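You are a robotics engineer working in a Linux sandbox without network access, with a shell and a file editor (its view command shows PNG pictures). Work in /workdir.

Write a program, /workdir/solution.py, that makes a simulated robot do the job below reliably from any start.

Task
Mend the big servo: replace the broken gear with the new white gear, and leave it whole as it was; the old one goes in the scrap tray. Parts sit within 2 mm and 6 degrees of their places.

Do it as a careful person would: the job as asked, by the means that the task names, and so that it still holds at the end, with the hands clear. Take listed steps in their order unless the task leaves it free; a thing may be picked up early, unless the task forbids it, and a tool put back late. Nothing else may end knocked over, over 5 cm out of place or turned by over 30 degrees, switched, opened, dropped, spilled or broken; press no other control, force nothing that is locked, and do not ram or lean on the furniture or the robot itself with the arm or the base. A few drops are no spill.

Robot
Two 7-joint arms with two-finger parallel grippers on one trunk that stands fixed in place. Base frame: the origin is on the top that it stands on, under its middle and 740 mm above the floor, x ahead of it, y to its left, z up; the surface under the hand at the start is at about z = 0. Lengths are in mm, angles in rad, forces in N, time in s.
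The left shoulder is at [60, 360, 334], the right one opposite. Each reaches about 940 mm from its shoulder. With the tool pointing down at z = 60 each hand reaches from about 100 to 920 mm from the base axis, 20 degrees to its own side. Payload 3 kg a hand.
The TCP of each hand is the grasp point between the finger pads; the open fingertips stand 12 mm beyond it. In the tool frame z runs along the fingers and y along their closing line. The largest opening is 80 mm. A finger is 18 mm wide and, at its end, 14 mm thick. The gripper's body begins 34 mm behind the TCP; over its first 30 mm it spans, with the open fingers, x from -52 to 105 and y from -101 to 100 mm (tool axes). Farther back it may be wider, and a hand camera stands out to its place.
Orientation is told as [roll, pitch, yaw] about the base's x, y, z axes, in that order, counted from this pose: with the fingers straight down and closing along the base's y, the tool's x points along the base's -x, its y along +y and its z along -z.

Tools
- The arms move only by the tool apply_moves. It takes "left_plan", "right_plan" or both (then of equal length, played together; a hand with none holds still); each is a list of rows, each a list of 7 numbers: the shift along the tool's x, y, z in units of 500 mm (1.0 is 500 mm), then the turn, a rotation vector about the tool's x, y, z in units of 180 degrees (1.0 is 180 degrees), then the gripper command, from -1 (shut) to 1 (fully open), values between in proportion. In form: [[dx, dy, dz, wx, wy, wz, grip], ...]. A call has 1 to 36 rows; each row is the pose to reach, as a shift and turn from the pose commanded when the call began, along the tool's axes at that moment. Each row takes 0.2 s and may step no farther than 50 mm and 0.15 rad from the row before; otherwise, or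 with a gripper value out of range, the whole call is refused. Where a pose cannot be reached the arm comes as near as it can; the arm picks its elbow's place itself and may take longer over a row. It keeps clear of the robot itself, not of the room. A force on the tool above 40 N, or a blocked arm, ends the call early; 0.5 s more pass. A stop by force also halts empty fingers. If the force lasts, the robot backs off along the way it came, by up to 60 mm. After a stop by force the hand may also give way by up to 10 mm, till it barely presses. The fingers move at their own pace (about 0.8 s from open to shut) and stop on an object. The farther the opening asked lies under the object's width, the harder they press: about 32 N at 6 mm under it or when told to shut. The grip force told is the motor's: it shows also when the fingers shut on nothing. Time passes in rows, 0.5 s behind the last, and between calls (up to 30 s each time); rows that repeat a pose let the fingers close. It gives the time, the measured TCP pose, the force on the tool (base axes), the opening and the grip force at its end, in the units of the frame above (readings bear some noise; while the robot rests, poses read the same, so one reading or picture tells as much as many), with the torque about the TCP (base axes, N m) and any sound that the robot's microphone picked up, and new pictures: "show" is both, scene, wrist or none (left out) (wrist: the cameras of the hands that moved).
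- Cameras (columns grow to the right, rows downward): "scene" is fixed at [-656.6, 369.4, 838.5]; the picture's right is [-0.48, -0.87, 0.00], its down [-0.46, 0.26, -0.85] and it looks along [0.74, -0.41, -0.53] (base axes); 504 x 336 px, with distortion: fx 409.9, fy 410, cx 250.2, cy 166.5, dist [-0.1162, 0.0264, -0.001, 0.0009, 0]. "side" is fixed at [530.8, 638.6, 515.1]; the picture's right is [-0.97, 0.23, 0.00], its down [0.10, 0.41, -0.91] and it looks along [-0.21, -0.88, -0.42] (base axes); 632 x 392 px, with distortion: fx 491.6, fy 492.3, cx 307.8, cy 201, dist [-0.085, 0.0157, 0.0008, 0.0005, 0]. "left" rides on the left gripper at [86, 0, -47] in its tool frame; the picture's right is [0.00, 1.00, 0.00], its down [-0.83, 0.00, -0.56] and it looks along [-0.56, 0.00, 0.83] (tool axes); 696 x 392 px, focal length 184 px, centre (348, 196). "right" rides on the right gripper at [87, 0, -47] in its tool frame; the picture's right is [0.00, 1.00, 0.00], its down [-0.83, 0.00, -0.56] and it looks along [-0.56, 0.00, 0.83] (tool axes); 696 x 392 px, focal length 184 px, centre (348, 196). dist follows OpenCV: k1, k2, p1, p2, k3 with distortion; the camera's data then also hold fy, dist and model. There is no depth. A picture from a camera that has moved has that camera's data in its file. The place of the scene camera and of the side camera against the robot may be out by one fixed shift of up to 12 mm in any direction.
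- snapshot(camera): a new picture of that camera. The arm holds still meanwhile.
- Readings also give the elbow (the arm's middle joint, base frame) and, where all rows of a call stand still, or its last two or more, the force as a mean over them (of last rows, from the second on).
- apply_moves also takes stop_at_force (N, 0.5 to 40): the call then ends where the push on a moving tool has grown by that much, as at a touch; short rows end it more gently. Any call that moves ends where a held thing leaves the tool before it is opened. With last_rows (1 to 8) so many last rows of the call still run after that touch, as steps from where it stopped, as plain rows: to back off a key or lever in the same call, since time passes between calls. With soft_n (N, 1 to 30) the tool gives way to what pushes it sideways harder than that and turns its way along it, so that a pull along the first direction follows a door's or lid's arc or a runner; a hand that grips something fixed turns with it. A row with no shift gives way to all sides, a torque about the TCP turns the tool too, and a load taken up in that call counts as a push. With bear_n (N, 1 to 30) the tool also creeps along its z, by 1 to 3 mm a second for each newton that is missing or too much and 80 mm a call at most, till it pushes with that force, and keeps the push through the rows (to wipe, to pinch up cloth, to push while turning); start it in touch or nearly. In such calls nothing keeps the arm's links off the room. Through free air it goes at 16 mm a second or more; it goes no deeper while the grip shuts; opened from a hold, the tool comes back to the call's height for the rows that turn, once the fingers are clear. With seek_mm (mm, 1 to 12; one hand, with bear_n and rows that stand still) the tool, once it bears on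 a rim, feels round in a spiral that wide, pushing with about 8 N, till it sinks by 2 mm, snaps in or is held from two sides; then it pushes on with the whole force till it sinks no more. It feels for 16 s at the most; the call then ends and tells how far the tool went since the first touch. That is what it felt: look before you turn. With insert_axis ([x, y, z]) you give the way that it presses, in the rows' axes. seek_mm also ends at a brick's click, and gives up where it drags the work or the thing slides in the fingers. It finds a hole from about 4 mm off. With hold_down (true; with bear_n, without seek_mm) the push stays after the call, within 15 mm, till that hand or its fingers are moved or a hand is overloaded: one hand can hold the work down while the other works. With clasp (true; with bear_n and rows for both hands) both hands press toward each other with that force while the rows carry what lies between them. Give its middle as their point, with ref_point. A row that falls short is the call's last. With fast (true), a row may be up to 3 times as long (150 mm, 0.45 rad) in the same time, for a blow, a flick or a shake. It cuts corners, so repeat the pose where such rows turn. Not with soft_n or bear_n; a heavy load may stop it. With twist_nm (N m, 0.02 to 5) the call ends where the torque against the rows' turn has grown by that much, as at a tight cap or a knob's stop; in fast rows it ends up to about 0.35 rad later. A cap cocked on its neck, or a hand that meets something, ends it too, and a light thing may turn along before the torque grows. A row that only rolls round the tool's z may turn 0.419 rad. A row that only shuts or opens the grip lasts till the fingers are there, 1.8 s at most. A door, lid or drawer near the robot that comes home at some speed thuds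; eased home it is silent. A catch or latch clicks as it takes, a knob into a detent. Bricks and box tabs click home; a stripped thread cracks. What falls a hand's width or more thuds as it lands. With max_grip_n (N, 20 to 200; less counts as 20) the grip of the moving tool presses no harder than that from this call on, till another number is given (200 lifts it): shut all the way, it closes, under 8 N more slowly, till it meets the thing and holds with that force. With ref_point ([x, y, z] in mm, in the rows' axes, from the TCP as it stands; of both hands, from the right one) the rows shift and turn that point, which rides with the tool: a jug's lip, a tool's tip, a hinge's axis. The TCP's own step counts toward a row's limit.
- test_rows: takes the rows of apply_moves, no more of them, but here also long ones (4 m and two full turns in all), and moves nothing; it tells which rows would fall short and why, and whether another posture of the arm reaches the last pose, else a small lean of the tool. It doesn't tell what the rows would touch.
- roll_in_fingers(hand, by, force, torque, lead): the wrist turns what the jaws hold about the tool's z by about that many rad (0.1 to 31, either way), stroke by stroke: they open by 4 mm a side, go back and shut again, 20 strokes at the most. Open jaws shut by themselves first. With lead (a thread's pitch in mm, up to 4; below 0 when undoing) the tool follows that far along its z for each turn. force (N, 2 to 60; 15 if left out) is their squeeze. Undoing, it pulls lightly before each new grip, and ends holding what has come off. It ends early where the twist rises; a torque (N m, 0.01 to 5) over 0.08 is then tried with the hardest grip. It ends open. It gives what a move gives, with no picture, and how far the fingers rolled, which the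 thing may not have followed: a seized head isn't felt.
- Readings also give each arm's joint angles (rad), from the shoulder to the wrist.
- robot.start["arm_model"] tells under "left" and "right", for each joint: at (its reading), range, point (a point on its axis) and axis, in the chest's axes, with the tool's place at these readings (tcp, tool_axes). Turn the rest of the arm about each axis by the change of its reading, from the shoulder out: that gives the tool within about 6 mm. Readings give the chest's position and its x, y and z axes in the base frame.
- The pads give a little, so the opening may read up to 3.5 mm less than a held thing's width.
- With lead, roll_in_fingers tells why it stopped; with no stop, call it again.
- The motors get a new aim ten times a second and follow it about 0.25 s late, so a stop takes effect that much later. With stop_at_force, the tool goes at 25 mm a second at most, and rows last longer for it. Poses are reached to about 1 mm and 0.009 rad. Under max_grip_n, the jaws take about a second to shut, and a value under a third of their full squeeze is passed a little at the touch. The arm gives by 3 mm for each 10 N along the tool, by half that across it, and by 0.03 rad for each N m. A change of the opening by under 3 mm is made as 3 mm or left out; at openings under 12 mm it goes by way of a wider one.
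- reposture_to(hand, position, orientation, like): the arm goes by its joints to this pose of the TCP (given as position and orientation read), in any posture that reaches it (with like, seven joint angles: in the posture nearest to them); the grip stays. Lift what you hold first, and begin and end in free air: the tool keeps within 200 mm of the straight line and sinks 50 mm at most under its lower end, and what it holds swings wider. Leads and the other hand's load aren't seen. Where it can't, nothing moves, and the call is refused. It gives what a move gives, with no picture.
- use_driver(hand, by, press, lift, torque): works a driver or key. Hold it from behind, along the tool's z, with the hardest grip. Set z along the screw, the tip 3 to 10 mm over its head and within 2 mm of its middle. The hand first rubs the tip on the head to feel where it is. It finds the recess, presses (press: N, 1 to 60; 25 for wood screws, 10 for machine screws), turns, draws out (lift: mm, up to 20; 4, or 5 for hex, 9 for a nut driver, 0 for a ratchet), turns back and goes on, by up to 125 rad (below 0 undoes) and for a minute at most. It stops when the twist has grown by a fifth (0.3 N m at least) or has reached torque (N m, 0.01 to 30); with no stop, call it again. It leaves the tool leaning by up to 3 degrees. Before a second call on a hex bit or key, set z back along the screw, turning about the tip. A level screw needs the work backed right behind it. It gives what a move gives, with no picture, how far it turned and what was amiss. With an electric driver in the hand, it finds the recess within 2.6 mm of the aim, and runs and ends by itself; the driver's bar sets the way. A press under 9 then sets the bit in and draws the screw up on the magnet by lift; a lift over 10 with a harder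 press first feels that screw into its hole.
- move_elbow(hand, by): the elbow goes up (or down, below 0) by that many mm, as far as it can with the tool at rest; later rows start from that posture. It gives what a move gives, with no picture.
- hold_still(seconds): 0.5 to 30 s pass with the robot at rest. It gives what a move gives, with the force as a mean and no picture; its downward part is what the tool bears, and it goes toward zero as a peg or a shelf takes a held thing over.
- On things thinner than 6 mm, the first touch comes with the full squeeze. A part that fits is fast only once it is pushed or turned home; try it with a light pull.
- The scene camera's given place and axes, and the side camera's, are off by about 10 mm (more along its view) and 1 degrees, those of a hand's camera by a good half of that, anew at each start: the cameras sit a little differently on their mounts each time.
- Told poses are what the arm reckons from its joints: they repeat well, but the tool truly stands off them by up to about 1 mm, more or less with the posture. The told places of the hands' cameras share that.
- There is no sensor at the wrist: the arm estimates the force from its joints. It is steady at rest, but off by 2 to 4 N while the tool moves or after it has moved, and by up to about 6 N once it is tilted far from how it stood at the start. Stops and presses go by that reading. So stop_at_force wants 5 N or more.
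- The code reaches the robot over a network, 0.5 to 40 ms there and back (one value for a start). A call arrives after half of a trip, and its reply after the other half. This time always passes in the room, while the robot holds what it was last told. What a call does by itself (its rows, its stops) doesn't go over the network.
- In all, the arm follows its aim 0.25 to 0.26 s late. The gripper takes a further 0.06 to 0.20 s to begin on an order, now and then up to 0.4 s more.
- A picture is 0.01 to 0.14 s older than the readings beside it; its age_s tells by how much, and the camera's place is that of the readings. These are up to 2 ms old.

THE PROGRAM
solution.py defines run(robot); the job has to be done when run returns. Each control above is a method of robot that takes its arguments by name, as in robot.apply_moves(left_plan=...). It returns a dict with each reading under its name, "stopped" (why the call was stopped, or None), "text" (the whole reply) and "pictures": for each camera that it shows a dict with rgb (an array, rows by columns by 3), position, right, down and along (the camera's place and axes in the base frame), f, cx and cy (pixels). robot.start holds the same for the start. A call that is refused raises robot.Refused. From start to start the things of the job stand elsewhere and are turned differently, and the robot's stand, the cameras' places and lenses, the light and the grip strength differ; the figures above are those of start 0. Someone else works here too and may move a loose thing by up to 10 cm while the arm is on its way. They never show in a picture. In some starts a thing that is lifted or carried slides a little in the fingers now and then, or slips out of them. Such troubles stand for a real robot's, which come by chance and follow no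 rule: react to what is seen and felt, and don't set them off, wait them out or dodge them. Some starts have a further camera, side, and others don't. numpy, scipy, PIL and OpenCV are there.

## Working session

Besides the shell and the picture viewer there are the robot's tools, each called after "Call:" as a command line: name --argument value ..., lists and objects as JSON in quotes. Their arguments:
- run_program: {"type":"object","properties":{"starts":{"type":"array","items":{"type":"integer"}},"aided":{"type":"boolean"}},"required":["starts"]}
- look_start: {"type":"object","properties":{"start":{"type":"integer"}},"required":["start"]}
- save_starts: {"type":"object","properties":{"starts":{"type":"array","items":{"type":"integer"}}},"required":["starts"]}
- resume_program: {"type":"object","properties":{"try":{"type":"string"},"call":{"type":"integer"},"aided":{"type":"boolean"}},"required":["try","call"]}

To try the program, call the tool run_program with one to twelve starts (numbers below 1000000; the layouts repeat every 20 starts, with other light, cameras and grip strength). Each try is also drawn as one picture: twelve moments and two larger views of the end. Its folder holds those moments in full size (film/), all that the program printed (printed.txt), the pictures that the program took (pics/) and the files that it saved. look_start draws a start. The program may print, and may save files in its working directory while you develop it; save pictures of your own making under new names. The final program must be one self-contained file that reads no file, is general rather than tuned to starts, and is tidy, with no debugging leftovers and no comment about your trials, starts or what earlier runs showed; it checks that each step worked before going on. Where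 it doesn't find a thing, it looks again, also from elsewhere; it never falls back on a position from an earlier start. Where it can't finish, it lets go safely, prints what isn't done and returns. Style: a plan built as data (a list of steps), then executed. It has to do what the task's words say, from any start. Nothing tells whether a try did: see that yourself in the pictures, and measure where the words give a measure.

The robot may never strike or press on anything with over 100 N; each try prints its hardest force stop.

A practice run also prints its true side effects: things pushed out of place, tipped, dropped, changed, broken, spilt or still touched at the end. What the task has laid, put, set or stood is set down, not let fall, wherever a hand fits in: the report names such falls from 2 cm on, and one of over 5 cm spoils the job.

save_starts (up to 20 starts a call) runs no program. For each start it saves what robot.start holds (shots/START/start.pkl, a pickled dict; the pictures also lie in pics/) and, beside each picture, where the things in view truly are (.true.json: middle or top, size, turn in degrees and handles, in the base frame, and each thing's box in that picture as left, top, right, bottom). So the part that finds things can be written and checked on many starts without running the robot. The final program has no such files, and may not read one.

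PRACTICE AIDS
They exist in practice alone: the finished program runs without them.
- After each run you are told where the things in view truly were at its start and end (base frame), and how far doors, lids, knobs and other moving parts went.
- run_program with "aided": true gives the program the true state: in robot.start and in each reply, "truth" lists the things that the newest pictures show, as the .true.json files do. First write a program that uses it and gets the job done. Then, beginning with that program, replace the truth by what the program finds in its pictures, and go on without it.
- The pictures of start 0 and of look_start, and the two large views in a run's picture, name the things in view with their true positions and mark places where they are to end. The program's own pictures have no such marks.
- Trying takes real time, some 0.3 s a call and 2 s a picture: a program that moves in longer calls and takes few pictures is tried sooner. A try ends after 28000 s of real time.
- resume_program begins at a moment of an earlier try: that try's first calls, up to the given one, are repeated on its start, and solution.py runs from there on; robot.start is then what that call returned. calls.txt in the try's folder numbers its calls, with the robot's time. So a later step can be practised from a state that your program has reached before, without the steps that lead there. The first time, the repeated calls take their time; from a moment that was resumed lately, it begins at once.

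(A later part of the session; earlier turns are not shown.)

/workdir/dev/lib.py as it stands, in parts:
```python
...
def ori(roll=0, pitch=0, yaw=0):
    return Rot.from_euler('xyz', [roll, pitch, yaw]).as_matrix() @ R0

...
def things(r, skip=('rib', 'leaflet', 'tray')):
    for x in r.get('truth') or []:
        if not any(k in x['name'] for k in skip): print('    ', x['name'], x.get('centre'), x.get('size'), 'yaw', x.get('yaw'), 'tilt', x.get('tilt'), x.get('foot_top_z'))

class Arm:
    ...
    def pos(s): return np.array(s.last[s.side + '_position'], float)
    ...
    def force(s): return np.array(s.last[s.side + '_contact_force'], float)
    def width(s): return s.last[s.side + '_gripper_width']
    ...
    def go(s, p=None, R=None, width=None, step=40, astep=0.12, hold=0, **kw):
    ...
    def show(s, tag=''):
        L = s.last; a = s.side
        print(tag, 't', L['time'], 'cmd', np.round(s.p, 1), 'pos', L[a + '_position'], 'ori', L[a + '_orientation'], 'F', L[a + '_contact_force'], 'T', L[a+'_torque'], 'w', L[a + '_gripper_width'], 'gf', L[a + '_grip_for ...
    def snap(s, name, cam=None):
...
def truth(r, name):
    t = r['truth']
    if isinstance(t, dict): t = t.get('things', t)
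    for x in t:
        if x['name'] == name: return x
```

View /workdir/v/a.png

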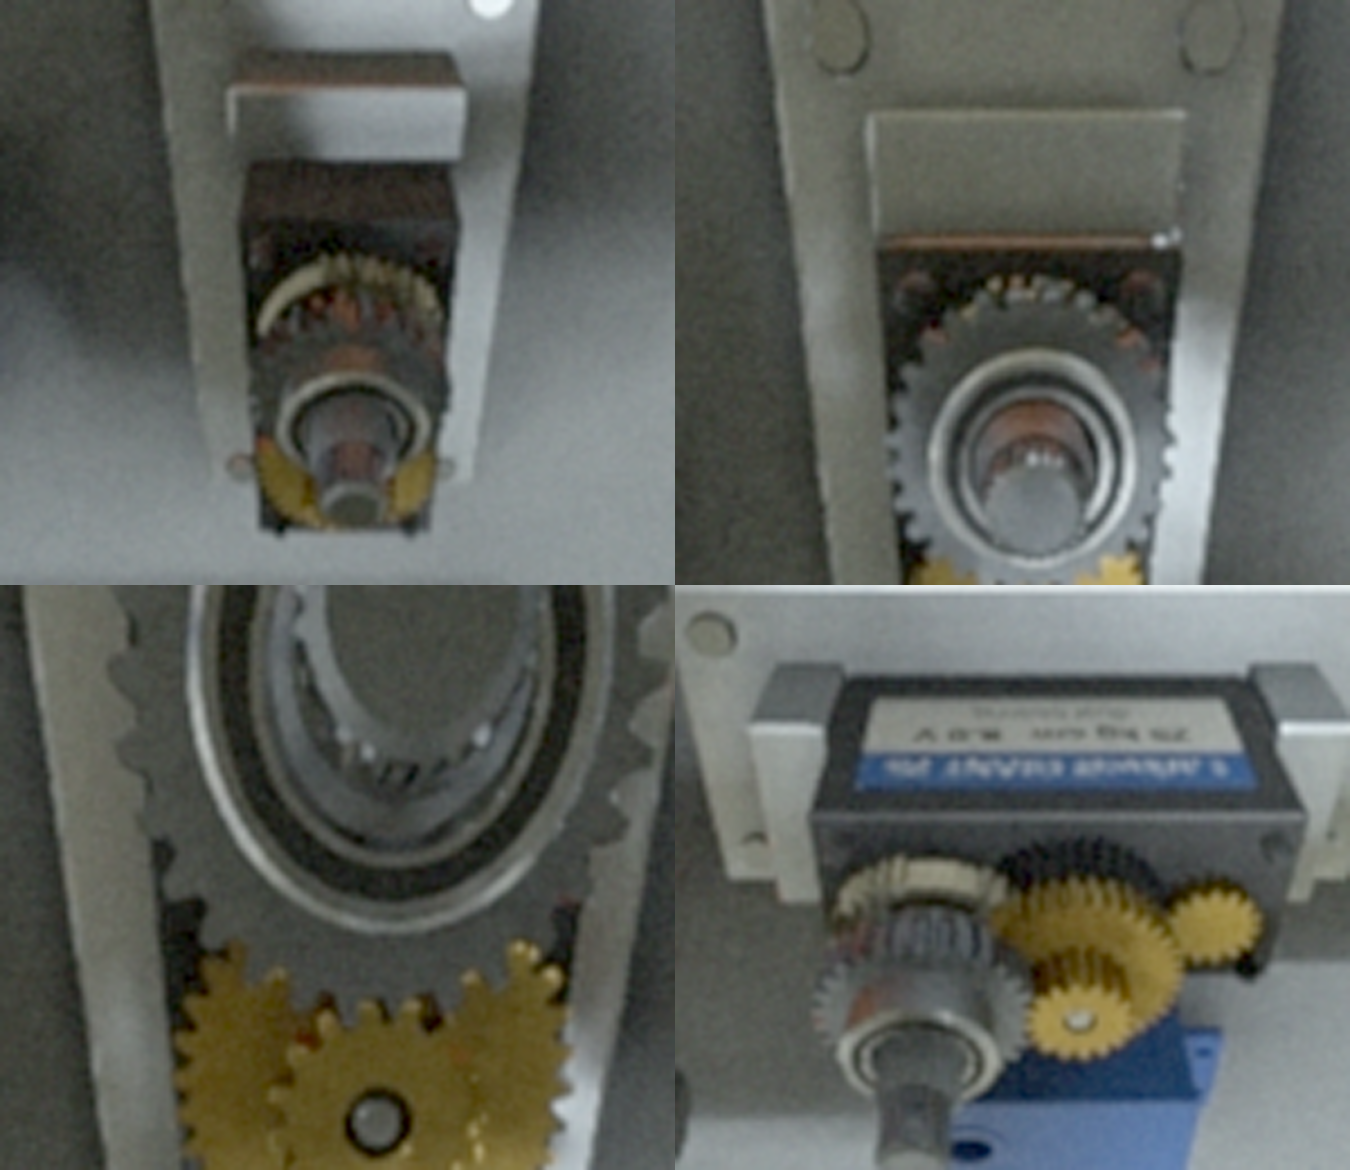

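```bash
cd /workdir
cat > dev/e6.py <<'EOF'
def fine(A, p, n=3):
    p = np.array(p, float); A.go(p)
    for i in range(n):
        e = p - A.pos()
        if np.abs(e).max() < 0.15: break
        A.go(A.p + e)
def take(A, p, w, name):
    A.go([p[0], p[1], 120], ori(0, 0, math.pi / 2), width=w); fine(A, p); A.show(name + ' at')
    A.go(width=0, max_grip_n=25, hold=1); A.show('grip'); A.snap(name + '_a')
    for i in range(4): A.go(A.p + [0, 0, 3], step=1.5); A.show('up')
    A.go([p[0], p[1], 120], step=5); A.snap(name + '_b'); things(A.last, ('rib', 'leaflet', 'tray', 'cover', 'disc', 'white'))
def park(A, xy, z, w, name):
    A.go([*xy, 120]); A.go([*xy, z + 8]); A.go([*xy, z], step=1); A.show('park'); A.go(width=w, hold=1); A.go([*xy, 60]); A.snap(name + '_c'); things(A.last, ('rib', 'leaflet', 'tray', 'cover', 'disc', 'white'))
    A.go([*xy, 120])
def run(robot):
    A = Arm(robot, 'right')
    take(A, [253, 33, 73], 42, 'out'); park(A, [175, 40], 12.8, 42, 'out')
    A.go([253, 100, 120]);  A.go([253, 100, 85]); A.snap('t_a'); A.go([253, 100, 120])
    take(A, [253, 52, 68.5], 42, 'brass'); park(A, [175, 90], 12.8, 42, 'brass')
    A.go([253, 100, 120]);  A.go([253, 100, 85]); A.snap('t_b'); A.go([253, 100, 120])
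    take(A, [253, 33, 64], 42, 'brk'); park(A, [180, 140], 12.8, 42, 'brk')
    A.go([253, 100, 120]);  A.go([253, 100, 80]); A.snap('t_c'); A.go([253, 33, 85]); A.snap('t_d'); A.go([253, 33, 120])
    A.go([295, 42, 120], ori(0, 0, 0)); A.go([295, 42, 70]);  A.snap('t_e'); A.go([295, 42, 130]);
    A.go([253, 33, 130], ori(0, 0, math.pi / 2))
EOF
cat dev/lib.py dev/e6.py > solution.py; tail -1 runs/007_start1/calls.txt
```

```text
64 57.7 s apply_moves
```

Call:
resume_program --try "007_start1" --call 64 --aided true

```text
start 1: the program ran to its end; ended at 139 s after 79 calls; force stops 3, the hardest at 41 N; side effects: none; picture: runs/008_start1/film.png
truly, at the start (base frame, mm): white gear middle [263.0, 184.0, 11.0], turned -80.0 degrees; gear cover middle [253.0, 50.0, 63.0], turned -90.0 degrees; servo disc middle [253.0, 33.0, 84.0], turned -90.0 degrees; scrap tray top [257.0, -77.0, 4.0], turned 177.0 degrees; servo leaflet middle [539.0, 26.0, 133.0], turned -98.0 degrees; number six rib middle [487.0, 483.0, 18.0], turned -180.0 degrees; number three rib middle [454.0, 476.0, 18.0], turned -180.0 degrees; number eight rib middle [421.0, 487.0, 18.0], turned -180.0 degrees; number one rib middle [388.0, 472.0, 18.0], turned -180.0 degrees; number five rib middle [355.0, 481.0, 18.0], turned -180.0 degrees; scrap tray middle [257.0, -77.0, 10.0], turned 177.0 degrees; number nine rib middle [322.0, 490.0, 18.0], turned -180.0 degrees; number two rib middle [289.0, 474.0, 18.0], turned -180.0 degrees
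truly, at the end (base frame, mm): black gear middle [253.0, 52.0, 53.0], turned -90.0 degrees; white gear middle [263.0, 184.0, 11.0], turned -80.0 degrees; brass gear middle [176.0, 91.0, 5.0], turned -90.0 degrees; output gear middle [181.0, 39.0, 12.0], turned -89.0 degrees; ball bearing middle [182.0, 39.0, 8.0], turned -95.0 degrees; gear cover middle [348.0, 53.0, 15.0], turned -90.0 degrees; servo disc middle [170.0, -17.0, 5.0], turned -90.0 degrees; broken gear middle [180.0, 140.0, 5.0], turned -88.0 degrees; scrap tray top [257.0, -77.0, 4.0], turned 177.0 degrees; scrap tray middle [257.0, -77.0, 10.0], turned 177.0 degrees; servo leaflet middle [539.0, 26.0, 133.0], turned -98.0 degrees; number three rib middle [454.0, 476.0, 18.0], turned -180.0 degrees; number six rib middle [487.0, 483.0, 18.0], turned -180.0 degrees; number eight rib middle [421.0, 487.0, 18.0], turned -180.0 degrees; number one rib middle [388.0, 472.0, 18.0], turned -180.0 degrees; number five rib middle [355.0, 481.0, 18.0], turned -180.0 degrees
 0 [5.0, 11.0]
     broken gear [253.0, 33.0, 58.0] [26.0, 26.0, 10.0] yaw -88.0 tilt 0 [53.0, 63.0]
park t 101.2 cmd [175.   90.   12.8] pos [175.2, 90.5, 16.5] ori [-0.019, 0.0, 1.573] F [-1.4, -0.7, 9.8] T [-0.12, -0.78, -0.04] w 24.7 gf 23.7
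     black gear [253.0, 52.0, 53.0] [26.0, 26.0, 9.0] yaw -90.0 tilt 0 [49.0, 58.0]
     brass gear [176.0, 91.0, 5.0] [26.0, 26.0, 10.0] yaw -90.0 tilt 0 [0.0, 10.0]
     output gear [181.0, 39.0, 12.0] [26.0, 26.0, 23.0] yaw -89.0 tilt 0 [0.0, 23.0]
     ball bearing [182.0, 39.0, 8.0] [18.0, 18.0, 6.0] yaw -95.0 tilt 0 [5.0, 11.0]
     broken gear [253.0, 33.0, 58.0] [26.0, 26.0, 10.0] yaw -88.0 tilt 0 [53.0, 63.0]
brk at t 111.4 cmd [253.4  32.8  64.5] pos [253.1, 33.5, 64.8] ori [0.0, 0.0, 1.572] F [-1.3, 0.4, -1.3] T [-0.06, -0.19, -0.01] w 41.6 gf 0.0
grip t 112.9 cmd [253.4  32.8  64.5] pos [253.1, 33.5, 64.8] ori [0.0, 0.0, 1.571] F [-1.4, 0.5, -1.2] T [-0.07, -0.19, -0.01] w 24.4 gf 23.7
up t 113.9 cmd [253.4  32.8  67.5] pos [253.1, 33.4, 67.1] ori [0.0, 0.0, 1.571] F [-0.2, 1.0, -1.1] T [-0.07, -0.08, -0.03] w 24.4 gf 23.5
up t 114.8 cmd [253.4  32.8  70.5] pos [253.0, 33.5, 70.5] ori [0.0, 0.0, 1.572] F [-1.3, 1.6, -0.6] T [-0.3, -0.22, 0.04] w 24.4 gf 23.2
up t 115.7 cmd [253.4  32.8  73.5] pos [253.2, 33.0, 73.4] ori [0.002, 0.0, 1.572] F [-2.0, 1.9, -0.1] T [-0.19, -0.21, -0.08] w 24.4 gf 23.8
up t 116.6 cmd [253.4  32.8  76.5] pos [253.3, 33.0, 75.8] ori [0.0, 0.0, 1.571] F [-2.9, 2.5, -2.2] T [-0.23, -0.38, -0.08] w 24.4 gf 23.4
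     black gear [253.0, 52.0, 53.0] [26.0, 26.0, 9.0] yaw -90.0 tilt 0 [49.0, 58.0]
     brass gear [176.0, 91.0, 5.0] [26.0, 26.0, 10.0] yaw -90.0 tilt 0 [0.0, 10.0]
     output gear [181.0, 39.0, 12.0] [26.0, 26.0, 23.0] yaw -89.0 tilt 0 [0.0, 23.0]
     ball bearing [182.0, 39.0, 8.0] [18.0, 18.0, 6.0] yaw -95.0 tilt 0 [5.0, 11.0]
     broken gear [252.0, 33.0, 113.0] [26.0, 26.0, 10.0] yaw -88.0 tilt 0 [109.0, 118.0]
park t 123.7 cmd [180.  140.   12.8] pos [179.5, 140.0, 13.0] ori [0.0, 0.0, 1.572] F [-0.2, 1.2, 0.1] T [-0.24, -0.14, 0.07] w 24.4 gf 23.2
     black gear [253.0, 52.0, 53.0] [26.0, 26.0, 9.0] yaw -90.0 tilt 0 [49.0, 58.0]
     brass gear [176.0, 91.0, 5.0] [26.0, 26.0, 10.0] yaw -90.0 tilt 0 [0.0, 10.0]
     output gear [181.0, 39.0, 12.0] [26.0, 26.0, 23.0] yaw -89.0 tilt 0 [0.0, 23.0]
     ball bearing [182.0, 39.0, 8.0] [18.0, 18.0, 6.0] yaw -95.0 tilt 0 [5.0, 11.0]
     broken gear [180.0, 140.0, 5.0] [26.0, 26.0, 10.0] yaw -88.0 tilt 0 [0.0, 10.0]
```

```bash
cd /workdir/runs/008_start1; head -32 printed.txt | cut -c1-200;  python3 - <<'EOF'
import cv2,numpy as np
def c(f,x,y,w=150,h=130,g=0.6):
    im=cv2.imread(f)[y:y+h,x:x+w]/255.
    return cv2.resize((im**g*255).astype(np.uint8),None,fx=3,fy=3,interpolation=cv2.INTER_CUBIC)
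t=[c('out_a.png',275,200),c('out_b.png',275,200),c('out_c.png',275,130),c('t_b.png',275,10),c('t_c.png',275,10),c('t_d.png',275,130),c('t_e.png',275,60),c('brass_b.png',275,200),c('brk_b.png',275,200)]
cv2.imwrite('/workdir/v/a.png',np.vstack([np.hstack(t[i:i+3]) for i in (0,3,6)]))
EOF
```

```text
out at t 64.0 cmd [253.6  33.3  73.1] pos [252.9, 33.5, 73.4] ori [0.005, 0.002, 1.569] F [0.4, 1.5, -1.2] T [-0.3, -0.11, -0.03] w 41.6 gf 0.0
grip t 65.5 cmd [253.6  33.3  73.1] pos [252.9, 33.5, 73.3] ori [0.005, 0.002, 1.569] F [0.4, 1.5, -1.2] T [-0.3, -0.1, -0.03] w 24.7 gf 22.1
up t 66.5 cmd [253.6  33.3  76.1] pos [253.2, 33.5, 76.5] ori [0.005, 0.002, 1.567] F [-2.1, 0.8, -1.2] T [-0.06, -0.39, -0.23] w 24.7 gf 22.0
up t 67.4 cmd [253.6  33.3  79.1] pos [252.8, 33.3, 79.1] ori [0.005, 0.002, 1.569] F [-0.2, 0.9, -0.6] T [-0.11, -0.1, -0.17] w 24.7 gf 22.0
up t 68.3 cmd [253.6  33.3  82.1] pos [253.0, 33.4, 82.7] ori [0.005, 0.002, 1.569] F [-1.1, 0.0, -1.2] T [0.04, -0.11, -0.15] w 24.7 gf 22.2
up t 69.3 cmd [253.6  33.3  85.1] pos [253.5, 33.1, 85.8] ori [0.005, 0.002, 1.569] F [-0.9, 0.6, -2.1] T [-0.16, -0.2, -0.06] w 24.7 gf 22.0
     black gear [253.0, 52.0, 53.0] [26.0, 26.0, 9.0] yaw -90.0 tilt 0 [49.0, 58.0]
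     brass gear [253.0, 52.0, 63.0] [26.0, 26.0, 10.0] yaw -90.0 tilt 0 [57.0, 68.0]
     output gear [253.0, 33.0, 121.0] [26.0, 26.0, 23.0] yaw -88.0 tilt 0 [109.0, 133.0]
     ball bearing [253.0, 32.0, 117.0] [18.0, 18.0, 6.0] yaw -88.0 tilt 0 [114.0, 120.0]
     broken gear [253.0, 33.0, 58.0] [26.0, 26.0, 10.0] yaw -88.0 tilt 0 [53.0, 63.0]
   >> stopped in row 3 (right hand): the force on the tool passed its limit at 41 N (the readings are from after the stop); the commanded pose is now the measured one
  STOPPED stopped in row 3 (right hand): the force on the tool passed its limit at 41 N (the readings are from after the stop); the commanded pose is now the measured one
   >> stopped in row 26 (right hand): the force on the tool passed its limit at 40 N (the readings are from after the stop); the commanded pose is now the measured one
  STOPPED stopped in row 26 (right hand): the force on the tool passed its limit at 40 N (the readings are from after the stop); the commanded pose is now the measured one
park t 79.1 cmd [177.   41.7  30.2] pos [177.0, 41.7, 30.2] ori [-0.079, -0.003, 1.543] F [0.4, 1.0, -3.5] T [-0.18, -0.01, 0.06] w 24.7 gf 21.6
   >> stopped in row 1 (right hand): the force on the tool passed its limit at 40 N (the readings are from after the stop); the commanded pose is now the measured one
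  STOPPED stopped in row 1 (right hand): the force on the tool passed its limit at 40 N (the readings are from after the stop); the commanded pose is now the measured one
     black gear [253.0, 52.0, 53.0] [26.0, 26.0, 9.0] yaw -90.0 tilt 0 [49.0, 58.0]
     brass gear [253.0, 52.0, 63.0] [26.0, 26.0, 10.0] yaw -90.0 tilt 0 [57.0, 68.0]
     output gear [181.0, 39.0, 12.0] [26.0, 26.0, 23.0] yaw -89.0 tilt 0 [0.0, 23.0]
     ball bearing [182.0, 39.0, 8.0] [18.0, 18.0, 6.0] yaw -95.0 tilt 0 [5.0, 11.0]
     broken gear [253.0, 33.0, 58.0] [26.0, 26.0, 10.0] yaw -88.0 tilt 0 [53.0, 63.0]
brass at t 89.1 cmd [253.1  51.3  68.6] pos [252.9, 52.3, 68.3] ori [0.0, 0.002, 1.574] F [-0.6, 0.1, 0.3] T [-0.09, -0.14, 0.08] w 41.6 gf 0.0
grip t 90.8 cmd [253.1  51.3  68.6] pos [253.3, 51.9, 68.4] ori [0.0, 0.002, 1.573] F [-0.4, 0.5, -0.4] T [-0.05, -0.12, 0.05] w 24.7 gf 23.8
up t 91.8 cmd [253.1  51.3  71.6] pos [253.2, 51.7, 71.3] ori [0.0, 0.002, 1.573] F [-1.8, 0.0, 0.5] T [-0.05, -0.32, -0.17] w 24.7 gf 23.9
up t 92.7 cmd [253.1  51.3  74.6] pos [253.1, 51.5, 74.4] ori [0.0, 0.002, 1.573] F [-1.4, 0.6, -0.7] T [-0.12, -0.28, 0.09] w 24.7 gf 23.9
up t 93.6 cmd [253.1  51.3  77.6] pos [253.4, 51.4, 77.1] ori [0.0, 0.002, 1.573] F [-1.1, 1.2, 0.6] T [-0.19, -0.13, -0.07] w 24.7 gf 24.0
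up t 94.5 cmd [253.1  51.3  80.6] pos [253.2, 51.6, 80.2] ori [0.0, 0.002, 1.573] F [0.6, 1.2, -1.0] T [-0.25, -0.03, -0.13] w 24.7 gf 24.0
     black gear [253.0, 52.0, 53.0] [26.0, 26.0, 9.0] yaw -90.0 tilt 0 [49.0, 58.0]
     brass gear [253.0, 53.0, 114.0] [26.0, 26.0, 10.0] yaw -90.0 tilt 0 [109.0, 119.0]
     output gear [181.0, 39.0, 12.0] [26.0, 26.0, 23.0] yaw -89.0 tilt 0 [0.0, 23.0]
```

View /workdir/v/a.png

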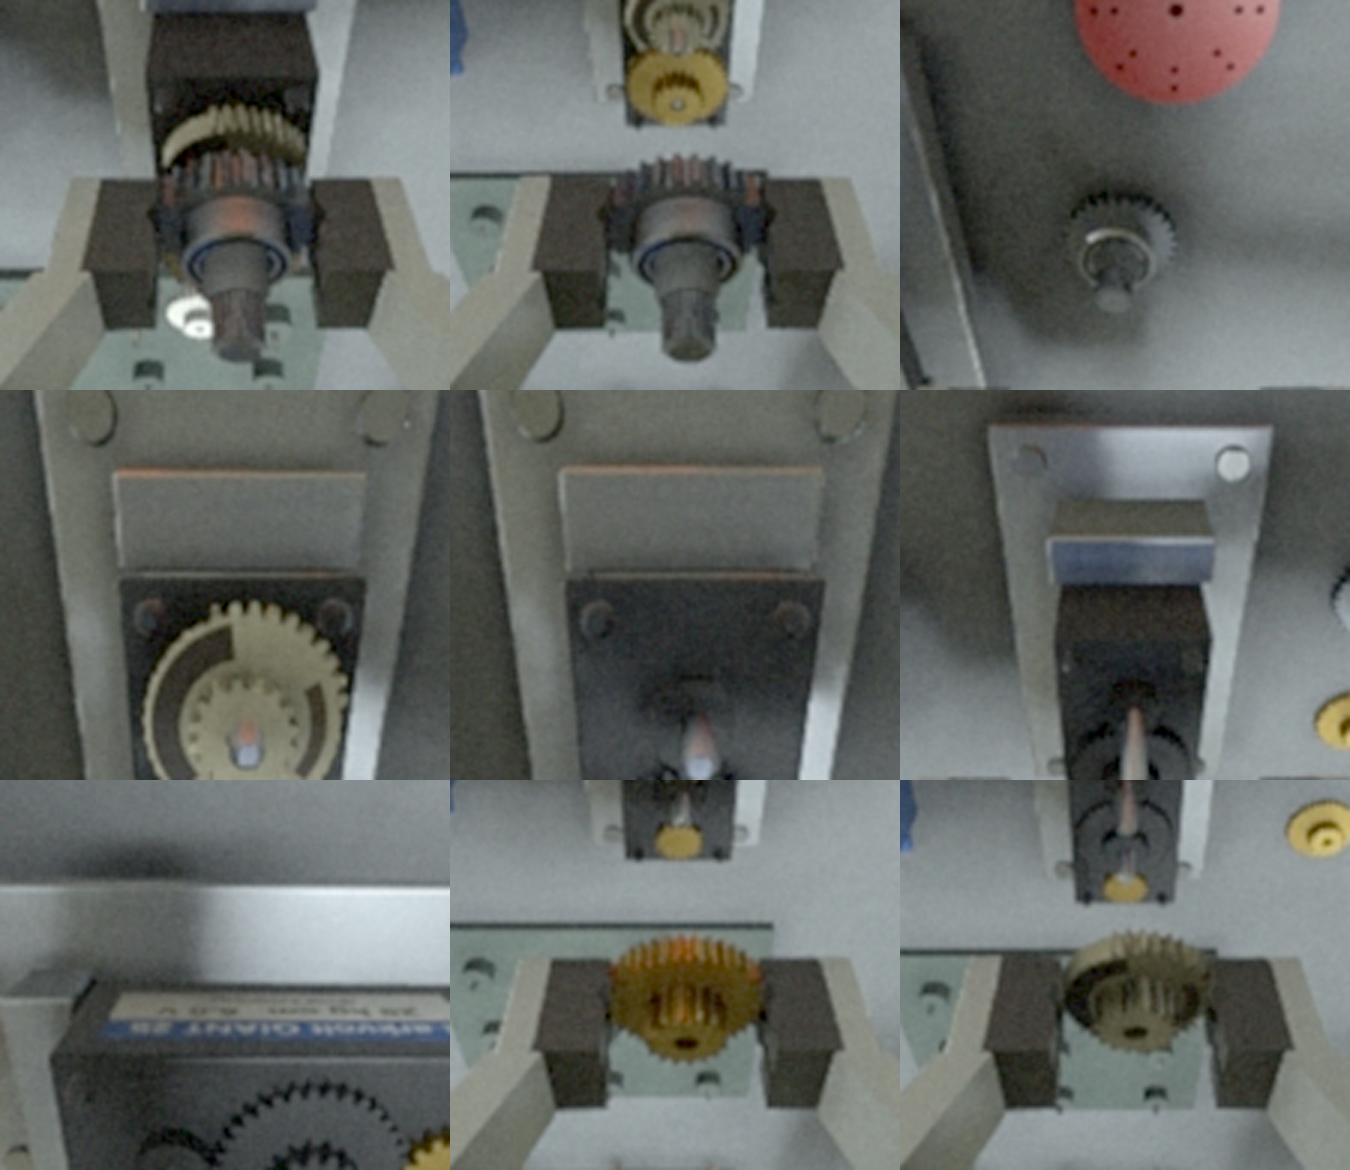

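```bash
cd /workdir; python3 - <<'EOF'
import cv2,numpy as np
def c(f,x,y,w=70,h=70,g=0.45):
    im=cv2.imread(f)[y:y+h,x:x+w]/255.
    return cv2.resize((im**g*255).astype(np.uint8),None,fx=6,fy=6,interpolation=cv2.INTER_CUBIC)
t=[]
for s in (0,3,5):
    t.append(c(f'shots/{s}/pics/000_right.png',220,240))
for s in (0,3,5):
    t.append(c(f'shots/{s}/pics/000_left.png',405,240))
cv2.imwrite('/workdir/v/a.png',np.vstack([np.hstack(t[i:i+3]) for i in (0,3)]))
EOF
```

```text
(no output)
```

View /workdir/v/a.png

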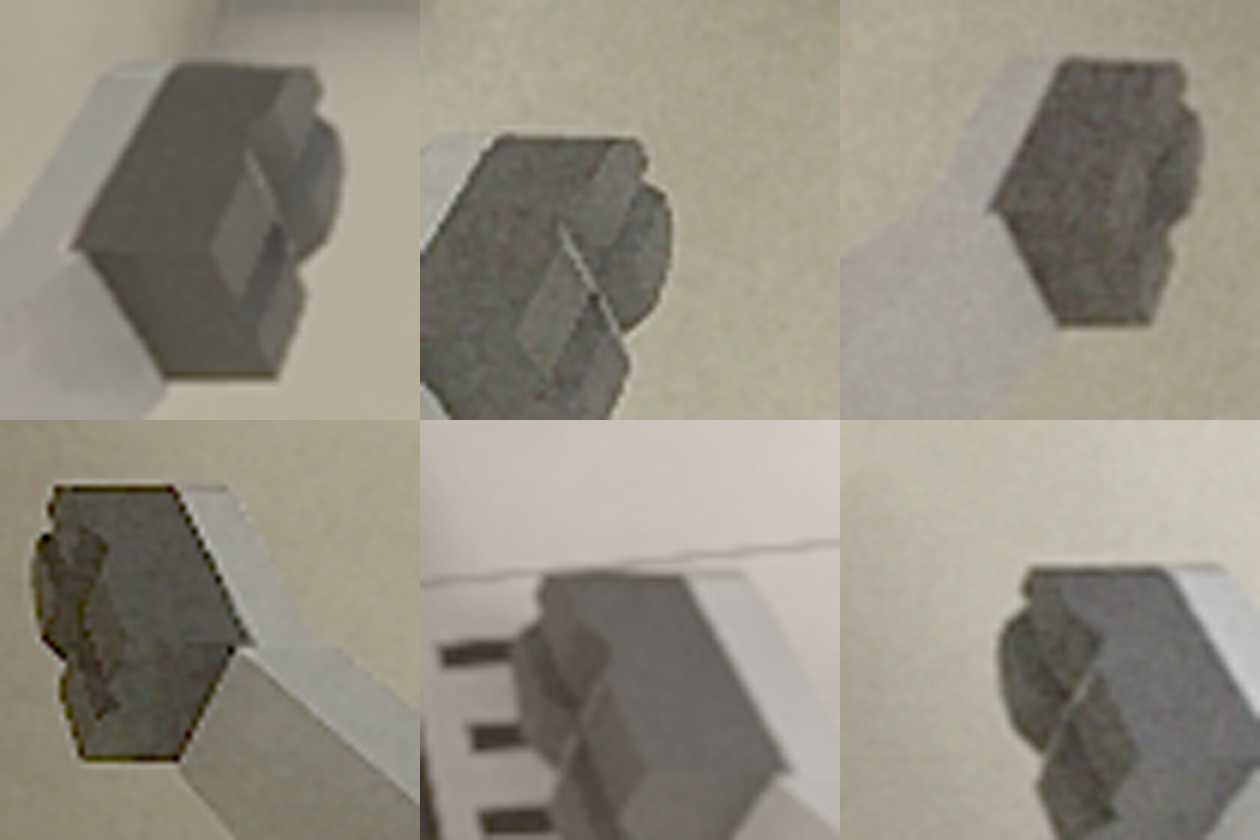

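```bash
cd /workdir; python3 - <<'EOF'
s=open('dev/lib.py').read()
s+='''
def fine(A, p, n=3, tol=0.15):
    p = np.array(p, float); A.go(p)
    for i in range(n):
        e = p - A.pos()
        if np.abs(e).max() < tol: break
        A.go(A.p + e)
def one(A, name):
    x = truth(A.last, name)
    return (x['centre'], x['yaw'], x['tilt']) if x else None
'''
open('dev/lib.py','w').write(s)
EOF
cat > dev/e7.py <<'EOF'
def run(robot):
    A = Arm(robot, 'right')
    A.go([180, 140, 120], ori(0, 0, math.pi / 2), width=42); A.go([180, 140, 30]); fine(A, [179.5, 140, 13.0]); A.show('at')
    A.go(width=0, max_grip_n=25, hold=1); A.show('grip')
    A.go([180, 140, 120]); A.go([253, 33, 120]); A.go([253, 33, 85])
    c = np.array([253.1, 33.5])
    for dx, dy in [(0, 0), (0.7, 0), (-0.7, 0), (0, 0.7), (0, -0.7), (1.3, 0), (-1.3, 0), (0, 1.3), (0, -1.3), (2, 0), (-2, 0), (0, 2), (0, -2)]:
        fine(A, [c[0] + dx, c[1] + dy, 82]); p0 = A.pos(); f0 = A.force()
        out = f'{dx} {dy} start {np.round(p0[:2] - c, 1)} '
        for z in (79, 77, 75, 72, 68, 65):
            A.go([A.p[0], A.p[1], z], step=0.7)
            out += f'| {z}: {np.round(A.pos()[:2] - c, 1)} {A.pos()[2]} {A.force()[2]} '
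            if A.pos()[2] - z > 1.8: break
        A.snap('x'); print(out, one(A, 'broken gear'))
        A.go([A.p[0], A.p[1], 83], step=2)
EOF
cat dev/lib.py dev/e7.py > solution.py; tail -1 runs/008_start1/calls.txt
```

```text
143 138.7 s apply_moves
```

Call:
resume_program --try "008_start1" --call 143 --aided true

```text
start 1: the program ran to its end; ended at 218 s after 101 calls; force stops 6, the hardest at 41 N; side effects: none; picture: runs/009_start1/film.png
truly, at the start (base frame, mm): white gear middle [263.0, 184.0, 11.0], turned -80.0 degrees; gear cover middle [253.0, 50.0, 63.0], turned -90.0 degrees; servo disc middle [253.0, 33.0, 84.0], turned -90.0 degrees; scrap tray top [257.0, -77.0, 4.0], turned 177.0 degrees; servo leaflet middle [539.0, 26.0, 133.0], turned -98.0 degrees; number six rib middle [487.0, 483.0, 18.0], turned -180.0 degrees; number three rib middle [454.0, 476.0, 18.0], turned -180.0 degrees; number eight rib middle [421.0, 487.0, 18.0], turned -180.0 degrees; number one rib middle [388.0, 472.0, 18.0], turned -180.0 degrees; number five rib middle [355.0, 481.0, 18.0], turned -180.0 degrees; scrap tray middle [257.0, -77.0, 10.0], turned 177.0 degrees; number nine rib middle [322.0, 490.0, 18.0], turned -180.0 degrees; number two rib middle [289.0, 474.0, 18.0], turned -180.0 degrees
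truly, at the end (base frame, mm): black gear middle [253.0, 52.0, 53.0], turned -90.0 degrees; white gear middle [263.0, 184.0, 11.0], turned -80.0 degrees; brass gear middle [176.0, 91.0, 5.0], turned -90.0 degrees; output gear middle [181.0, 39.0, 12.0], turned -89.0 degrees; ball bearing middle [182.0, 39.0, 8.0], turned -95.0 degrees; gear cover middle [348.0, 53.0, 15.0], turned -90.0 degrees; servo disc middle [170.0, -17.0, 5.0], turned -90.0 degrees; broken gear middle [105.0, 155.0, 5.0], turned -88.0 degrees; scrap tray top [257.0, -77.0, 4.0], turned 177.0 degrees; scrap tray middle [257.0, -77.0, 10.0], turned 177.0 degrees; servo leaflet middle [539.0, 26.0, 133.0], turned -98.0 degrees; number three rib middle [454.0, 476.0, 18.0], turned -180.0 degrees; number six rib middle [487.0, 483.0, 18.0], turned -180.0 degrees; number eight rib middle [421.0, 487.0, 18.0], turned -180.0 degrees; number one rib middle [388.0, 472.0, 18.0], turned -180.0 degrees; number five rib middle [355.0, 481.0, 18.0], turned -180.0 degrees
at t 144.4 cmd [180.  140.2  13. ] pos [179.2, 140.1, 13.3] ori [0.0, 0.002, 1.573] F [-1.0, 1.6, -0.7] T [-0.22, -0.16, 0.08] w 41.6 gf 0.1
grip t 146.5 cmd [180.  140.2  13. ] pos [179.3, 140.1, 13.1] ori [0.0, 0.002, 1.573] F [0.0, 0.3, -0.7] T [-0.04, -0.08, 0.04] w 0.0 gf 16.1
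0 0 start [0.6 0. ] | 79: [0.6 0. ] 82.4 11.0  ([105.0, 155.0, 5.0], -88.0, 0)
0.7 0 start [ 1.1 -0.5] | 79: [ 1.1 -0.5] 82.4 14.6  ([105.0, 155.0, 5.0], -88.0, 0)
-0.7 0 start [-0.5 -0.1] | 79: [-0.5 -0.1] 82.2 12.4  ([105.0, 155.0, 5.0], -88.0, 0)
   >> stopped in row 1 (right hand): the force on the tool passed its limit at 40 N (the readings are from after the stop); the commanded pose is now the measured one
  STOPPED stopped in row 1 (right hand): the force on the tool passed its limit at 40 N (the readings are from after the stop); the commanded pose is now the measured one
0 0.7 start [-0.6  1.6] | 79: [-0.6  1.6] 82.4 6.4  ([105.0, 155.0, 5.0], -88.0, 0)
0 -0.7 start [-0.5 -0.7] | 79: [-0.5 -0.7] 82.2 6.6  ([105.0, 155.0, 5.0], -88.0, 0)
1.3 0 start [1.2 0.1] | 79: [1.3 0.1] 82.4 4.9  ([105.0, 155.0, 5.0], -88.0, 0)
   >> stopped in row 1 (right hand): the force on the tool passed its limit at 40 N (the readings are from after the stop); the commanded pose is now the measured one
  STOPPED stopped in row 1 (right hand): the force on the tool passed its limit at 40 N (the readings are from after the stop); the commanded pose is now the measured one
-1.3 0 start [-1.3  0.2] | 79: [-1.2  0.2] 82.3 7.6  ([105.0, 155.0, 5.0], -88.0, 0)
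0 1.3 start [0.4 1. ] | 79: [0.4 1. ] 82.4 8.9  ([105.0, 155.0, 5.0], -88.0, 0)
0 -1.3 start [-0.1 -1.2] | 79: [-0.1 -1.2] 82.4 8.2  ([105.0, 155.0, 5.0], -88.0, 0)
2 0 start [2.  0.3] | 79: [2.  0.3] 82.2 7.9  ([105.0, 155.0, 5.0], -88.0, 0)
-2 0 start [-2.1  0. ] | 79: [-1.9  0. ] 82.2 8.6  ([105.0, 155.0, 5.0], -88.0, 0)
   >> stopped in row 1 (right hand): the force on the tool passed its limit at 40 N (the readings are from after the stop); the commanded pose is now the measured one
  STOPPED stopped in row 1 (right hand): the force on the tool passed its limit at 40 N (the readings are from after the stop); the commanded pose is now the measured one
0 2 start [0.2 1.8] | 79: [0.2 1.8] 82.2 8.3  ([105.0, 155.0, 5.0], -88.0, 0)
0 -2 start [ 0.1 -1.9] | 79: [ 0.1 -1.9] 82.3 7.9  ([105.0, 155.0, 5.0], -88.0, 0)
```

```bash
cd /workdir; cat runs/009_start1/printed.txt | head -8
```

```text
at t 144.4 cmd [180.  140.2  13. ] pos [179.2, 140.1, 13.3] ori [0.0, 0.002, 1.573] F [-1.0, 1.6, -0.7] T [-0.22, -0.16, 0.08] w 41.6 gf 0.1
grip t 146.5 cmd [180.  140.2  13. ] pos [179.3, 140.1, 13.1] ori [0.0, 0.002, 1.573] F [0.0, 0.3, -0.7] T [-0.04, -0.08, 0.04] w 0.0 gf 16.1
0 0 start [0.6 0. ] | 79: [0.6 0. ] 82.4 11.0  ([105.0, 155.0, 5.0], -88.0, 0)
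0.7 0 start [ 1.1 -0.5] | 79: [ 1.1 -0.5] 82.4 14.6  ([105.0, 155.0, 5.0], -88.0, 0)
-0.7 0 start [-0.5 -0.1] | 79: [-0.5 -0.1] 82.2 12.4  ([105.0, 155.0, 5.0], -88.0, 0)
   >> stopped in row 1 (right hand): the force on the tool passed its limit at 40 N (the readings are from after the stop); the commanded pose is now the measured one
  STOPPED stopped in row 1 (right hand): the force on the tool passed its limit at 40 N (the readings are from after the stop); the commanded pose is now the measured one
0 0.7 start [-0.6  1.6] | 79: [-0.6  1.6] 82.4 6.4  ([105.0, 155.0, 5.0], -88.0, 0)
```

```bash
cd /workdir; python3 - <<'EOF'
s=open('dev/e7.py').read()
s=s.replace("""    A.go([180, 140, 120], ori(0, 0, math.pi / 2), width=42); A.go([180, 140, 30]); fine(A, [179.5, 140, 13.0]); A.show('at')
    A.go(width=0, max_grip_n=25, hold=1); A.show('grip')
    A.go([180, 140, 120]);""","""    g = [179.5, 140]
    for k in range(3):
        A.go([*g, 120], ori(0, 0, math.pi / 2), width=42); A.go([*g, 60]); A.snap('x'); c = one(A, 'broken gear')[0]; print(c)
        if np.hypot(c[0] - g[0], c[1] - g[1]) < 2: break
        g = c[:2]; A.go([*A.p[:2], 120])
    if g[0] < 150: A.go(R=ori(0, 0, 0.3 + math.pi / 2))
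    A.go([*g, 30]); fine(A, [*g, 13.0]); A.show('at')
    A.go(width=0, max_grip_n=25, hold=1); A.show('grip'); assert A.width() > 20
    A.go([*g, 120]); A.go(R=ori(0, 0, math.pi / 2));""")
s=s.replace("c[1] + dy, 82]","c[1] + dy, 84]").replace("(79, 77, 75, 72, 68, 65)","(81, 79, 77, 75, 72, 68, 65)").replace("83], step=2","85], step=2").replace("[253, 33, 85]","[253, 33, 87]")
open('dev/e7.py','w').write(s)
EOF
cat dev/lib.py dev/e7.py > solution.py
```

```text
(no output)
```

Call:
resume_program --try "008_start1" --call 143 --aided true

```text
start 1: the program ran to its end; ended at 305 s after 161 calls; force stops 0; side effects: servo gear worn is still touched; picture: runs/010_start1/film.png
truly, at the start (base frame, mm): white gear middle [263.0, 184.0, 11.0], turned -80.0 degrees; gear cover middle [253.0, 50.0, 63.0], turned -90.0 degrees; servo disc middle [253.0, 33.0, 84.0], turned -90.0 degrees; scrap tray top [257.0, -77.0, 4.0], turned 177.0 degrees; servo leaflet middle [539.0, 26.0, 133.0], turned -98.0 degrees; number six rib middle [487.0, 483.0, 18.0], turned -180.0 degrees; number three rib middle [454.0, 476.0, 18.0], turned -180.0 degrees; number eight rib middle [421.0, 487.0, 18.0], turned -180.0 degrees; number one rib middle [388.0, 472.0, 18.0], turned -180.0 degrees; number five rib middle [355.0, 481.0, 18.0], turned -180.0 degrees; scrap tray middle [257.0, -77.0, 10.0], turned 177.0 degrees; number nine rib middle [322.0, 490.0, 18.0], turned -180.0 degrees; number two rib middle [289.0, 474.0, 18.0], turned -180.0 degrees
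truly, at the end (base frame, mm): black gear middle [253.0, 52.0, 53.0], turned -90.0 degrees; white gear middle [263.0, 184.0, 11.0], turned -80.0 degrees; brass gear middle [176.0, 91.0, 5.0], turned -90.0 degrees; output gear middle [181.0, 39.0, 12.0], turned -89.0 degrees; ball bearing middle [182.0, 39.0, 8.0], turned -95.0 degrees; gear cover middle [348.0, 53.0, 15.0], turned -90.0 degrees; servo disc middle [170.0, -17.0, 5.0], turned -90.0 degrees; broken gear middle [252.0, 32.0, 77.0], turned -104.0 degrees; scrap tray top [257.0, -77.0, 4.0], turned 177.0 degrees; scrap tray middle [257.0, -77.0, 10.0], turned 177.0 degrees; servo leaflet middle [539.0, 26.0, 133.0], turned -98.0 degrees; number three rib middle [454.0, 476.0, 18.0], turned -180.0 degrees; number six rib middle [487.0, 483.0, 18.0], turned -180.0 degrees; number eight rib middle [421.0, 487.0, 18.0], turned -180.0 degrees; number one rib middle [388.0, 472.0, 18.0], turned -180.0 degrees; number five rib middle [355.0, 481.0, 18.0], turned -180.0 degrees
54.5  13.2] pos [104.8, 154.4, 12.6] ori [0.0, 0.004, 1.864] F [-1.7, 0.0, 0.5] T [-0.11, -0.19, 0.01] w 24.2 gf 23.2
0 0 start [ 0.  -0.2] | 81: [-0.4 -0.1] 81.4 1.0 | 79: [-0.2 -0.7] 79.0 2.2 | 77: [-0.3 -0.8] 77.2 2.6 | 75: [-0.2 -0.7] 75.1 3.4 | 72: [-0.4 -0.8] 72.1 0.8 | 68: [-0.3 -0.8] 67.9 1.3 | 65: [-0.3 -1. ] 65.4 0.5  ([253.0, 33.0, 58.0], -104.0, 0)
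0.7 0 start [1.3 0.6] | 81: [1.5 0.6] 82.6 2.6 | 79: [1.5 0.7] 82.6 7.8  ([255.0, 35.0, 75.0], -104.0, 0)
-0.7 0 start [-0.9 -0.3] | 81: [-0.6 -0.1] 81.5 0.7 | 79: [-0.3 -0.4] 80.7 6.2 | 77: [-0.3 -0.7] 77.2 2.1 | 75: [-0.2 -0.8] 75.3 1.5 | 72: [-0.3 -0.8] 72.5 1.6 | 68: [-0.3 -0.9] 68.5 0.2 | 65: [-0.1 -0.8] 65.4 2.1  ([253.0, 33.0, 58.0], -104.0, 0)
0 0.7 start [0.4 1.1] | 81: [0.7 1.2] 82.3 3.9 | 79: [0.8 1.4] 82.3 7.2  ([254.0, 35.0, 75.0], -104.0, 1)
0 -0.7 start [-0.7 -0.7] | 81: [-0.5 -0.5] 81.2 -0.3 | 79: [-0.2 -0.7] 78.6 -0.5 | 77: [-0.1 -0.8] 76.4 0.2 | 75: [-0.2 -0.8] 75.3 1.6 | 72: [-0.2 -0.8] 72.1 -0.6 | 68: [ 0.  -1.1] 67.9 0.1 | 65: [-0.1 -0.7] 65.5 1.9  ([253.0, 33.0, 58.0], -104.0, 0)
1.3 0 start [ 1.6 -0.1] | 81: [0.5 0. ] 81.5 2.8 | 79: [ 0.4 -0.4] 80.5 5.6 | 77: [ 0.1 -0.7] 76.7 1.4 | 75: [ 0.1 -0.8] 74.4 0.1 | 72: [-0.1 -0.8] 71.8 1.5 | 68: [ 0.  -0.7] 67.8 -0.1 | 65: [ 0.1 -0.8] 65.4 2.5  ([253.0, 33.0, 58.0], -104.0, 0)
-1.3 0 start [-0.5 -0.3] | 81: [-0.7 -0.4] 81.0 -0.4 | 79: [-0.4 -1. ] 78.6 0.4 | 77: [ 0. -1.] 76.9 -0.2 | 75: [-0.2 -1.2] 75.5 -0.6 | 72: [-0.3 -1. ] 72.6 0.6 | 68: [-0.2 -1. ] 68.3 -0.4 | 65: [-0.5 -1.2] 65.3 0.0  ([253.0, 33.0, 58.0], -104.0, 0)
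0 1.3 start [0.  1.1] | 81: [0.  1.2] 82.4 3.2 | 79: [0.2 1.4] 82.4 9.1  ([253.0, 36.0, 75.0], -104.0, 0)
0 -1.3 start [ 0.1 -1.9] | 81: [ 0.1 -1.6] 80.7 -0.6 | 79: [ 0.  -1.2] 79.0 -1.8 | 77: [-0.1 -1.3] 76.8 0.2 | 75: [ 0.  -1.1] 74.8 -1.2 | 72: [ 0.  -1.2] 71.9 0.1 | 68: [ 0.2 -1.3] 68.2 -0.3 | 65: [-0.1 -1.3] 65.4 -1.4  ([253.0, 33.0, 58.0], -104.0, 0)
2 0 start [ 1.7 -0.4] | 81: [ 2.1 -0.2] 82.4 3.5 | 79: [2.4 0.2] 82.4 8.9  ([255.0, 34.0, 75.0], -104.0, 0)
-2 0 start [-2.1 -0.5] | 81: [-1.9 -0.4] 82.3 3.4 | 79: [-1.8  0.4] 82.1 7.9  ([251.0, 34.0, 75.0], -104.0, 0)
0 2 start [-0.2  1.8] | 81: [0.1 2.1] 82.4 3.8 | 79: [0.4 2.5] 82.3 9.5  ([253.0, 37.0, 75.0], -104.0, 1)
0 -2 start [-0.1 -1.5] | 81: [-0.3 -1.8] 81.4 1.0 | 79: [-0.2 -1.4] 79.4 0.6 | 77: [-0.3 -1.4] 77.3 1.0 | 75: [ 0.  -1.6] 75.3 1.9 | 72: [-0.2 -1.3] 72.5 2.1 | 68: [-0.2 -1.1] 69.0 0.9 | 65: [-0.2 -1.3] 65.3 1.4  ([253.0, 33.0, 58.0], -104.0, 0)
```

```bash
cd /workdir
cat > dev/e8.py <<'EOF'
def run(robot):
    A = Arm(robot, 'right'); A.grip = -1
    c = np.array([253.1, 50.8])
    A.go([*c, 112], step=10)
    for dx, dy, da in [(0, 0, 0), (1, 0, 0), (-1, 0, 0), (0, 1, 0), (0, -1, 0), (2, 0, 0), (-2, 0, 0), (0, 2, 0), (0, -2, 0), (0, 0, 2), (0, 0, -4), (0, 3, 0), (3, 0, 0)]:
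        A.go([c[0] + dx, c[1] + dy, 112], ori(0, 0, math.pi / 2 + math.radians(da)))
        fine(A, [c[0] + dx, c[1] + dy, 112]); p0 = A.pos(); f0 = A.force()
        out = f'{dx} {dy} {da} start {np.round(p0[:2] - c, 1)} '
        for z in (108, 104, 100, 96, 92, 88, 85, 82, 79, 76, 74, 72, 70, 68, 66):
            A.go([A.p[0], A.p[1], z], step=1)
            if z < 80 or A.pos()[2] - z > 1: out += f'| {z}: {np.round(A.pos()[:2] - c, 1)} {A.pos()[2]} {A.force()[2]} '
            if A.pos()[2] - z > 3.5: break
        A.snap('x'); print(out, one(A, 'gear cover'), one(A, 'output gear'))
        A.go([A.p[0], A.p[1], 112], step=3)
EOF
cat dev/lib.py dev/e8.py > solution.py
```

```text
(no output)
```

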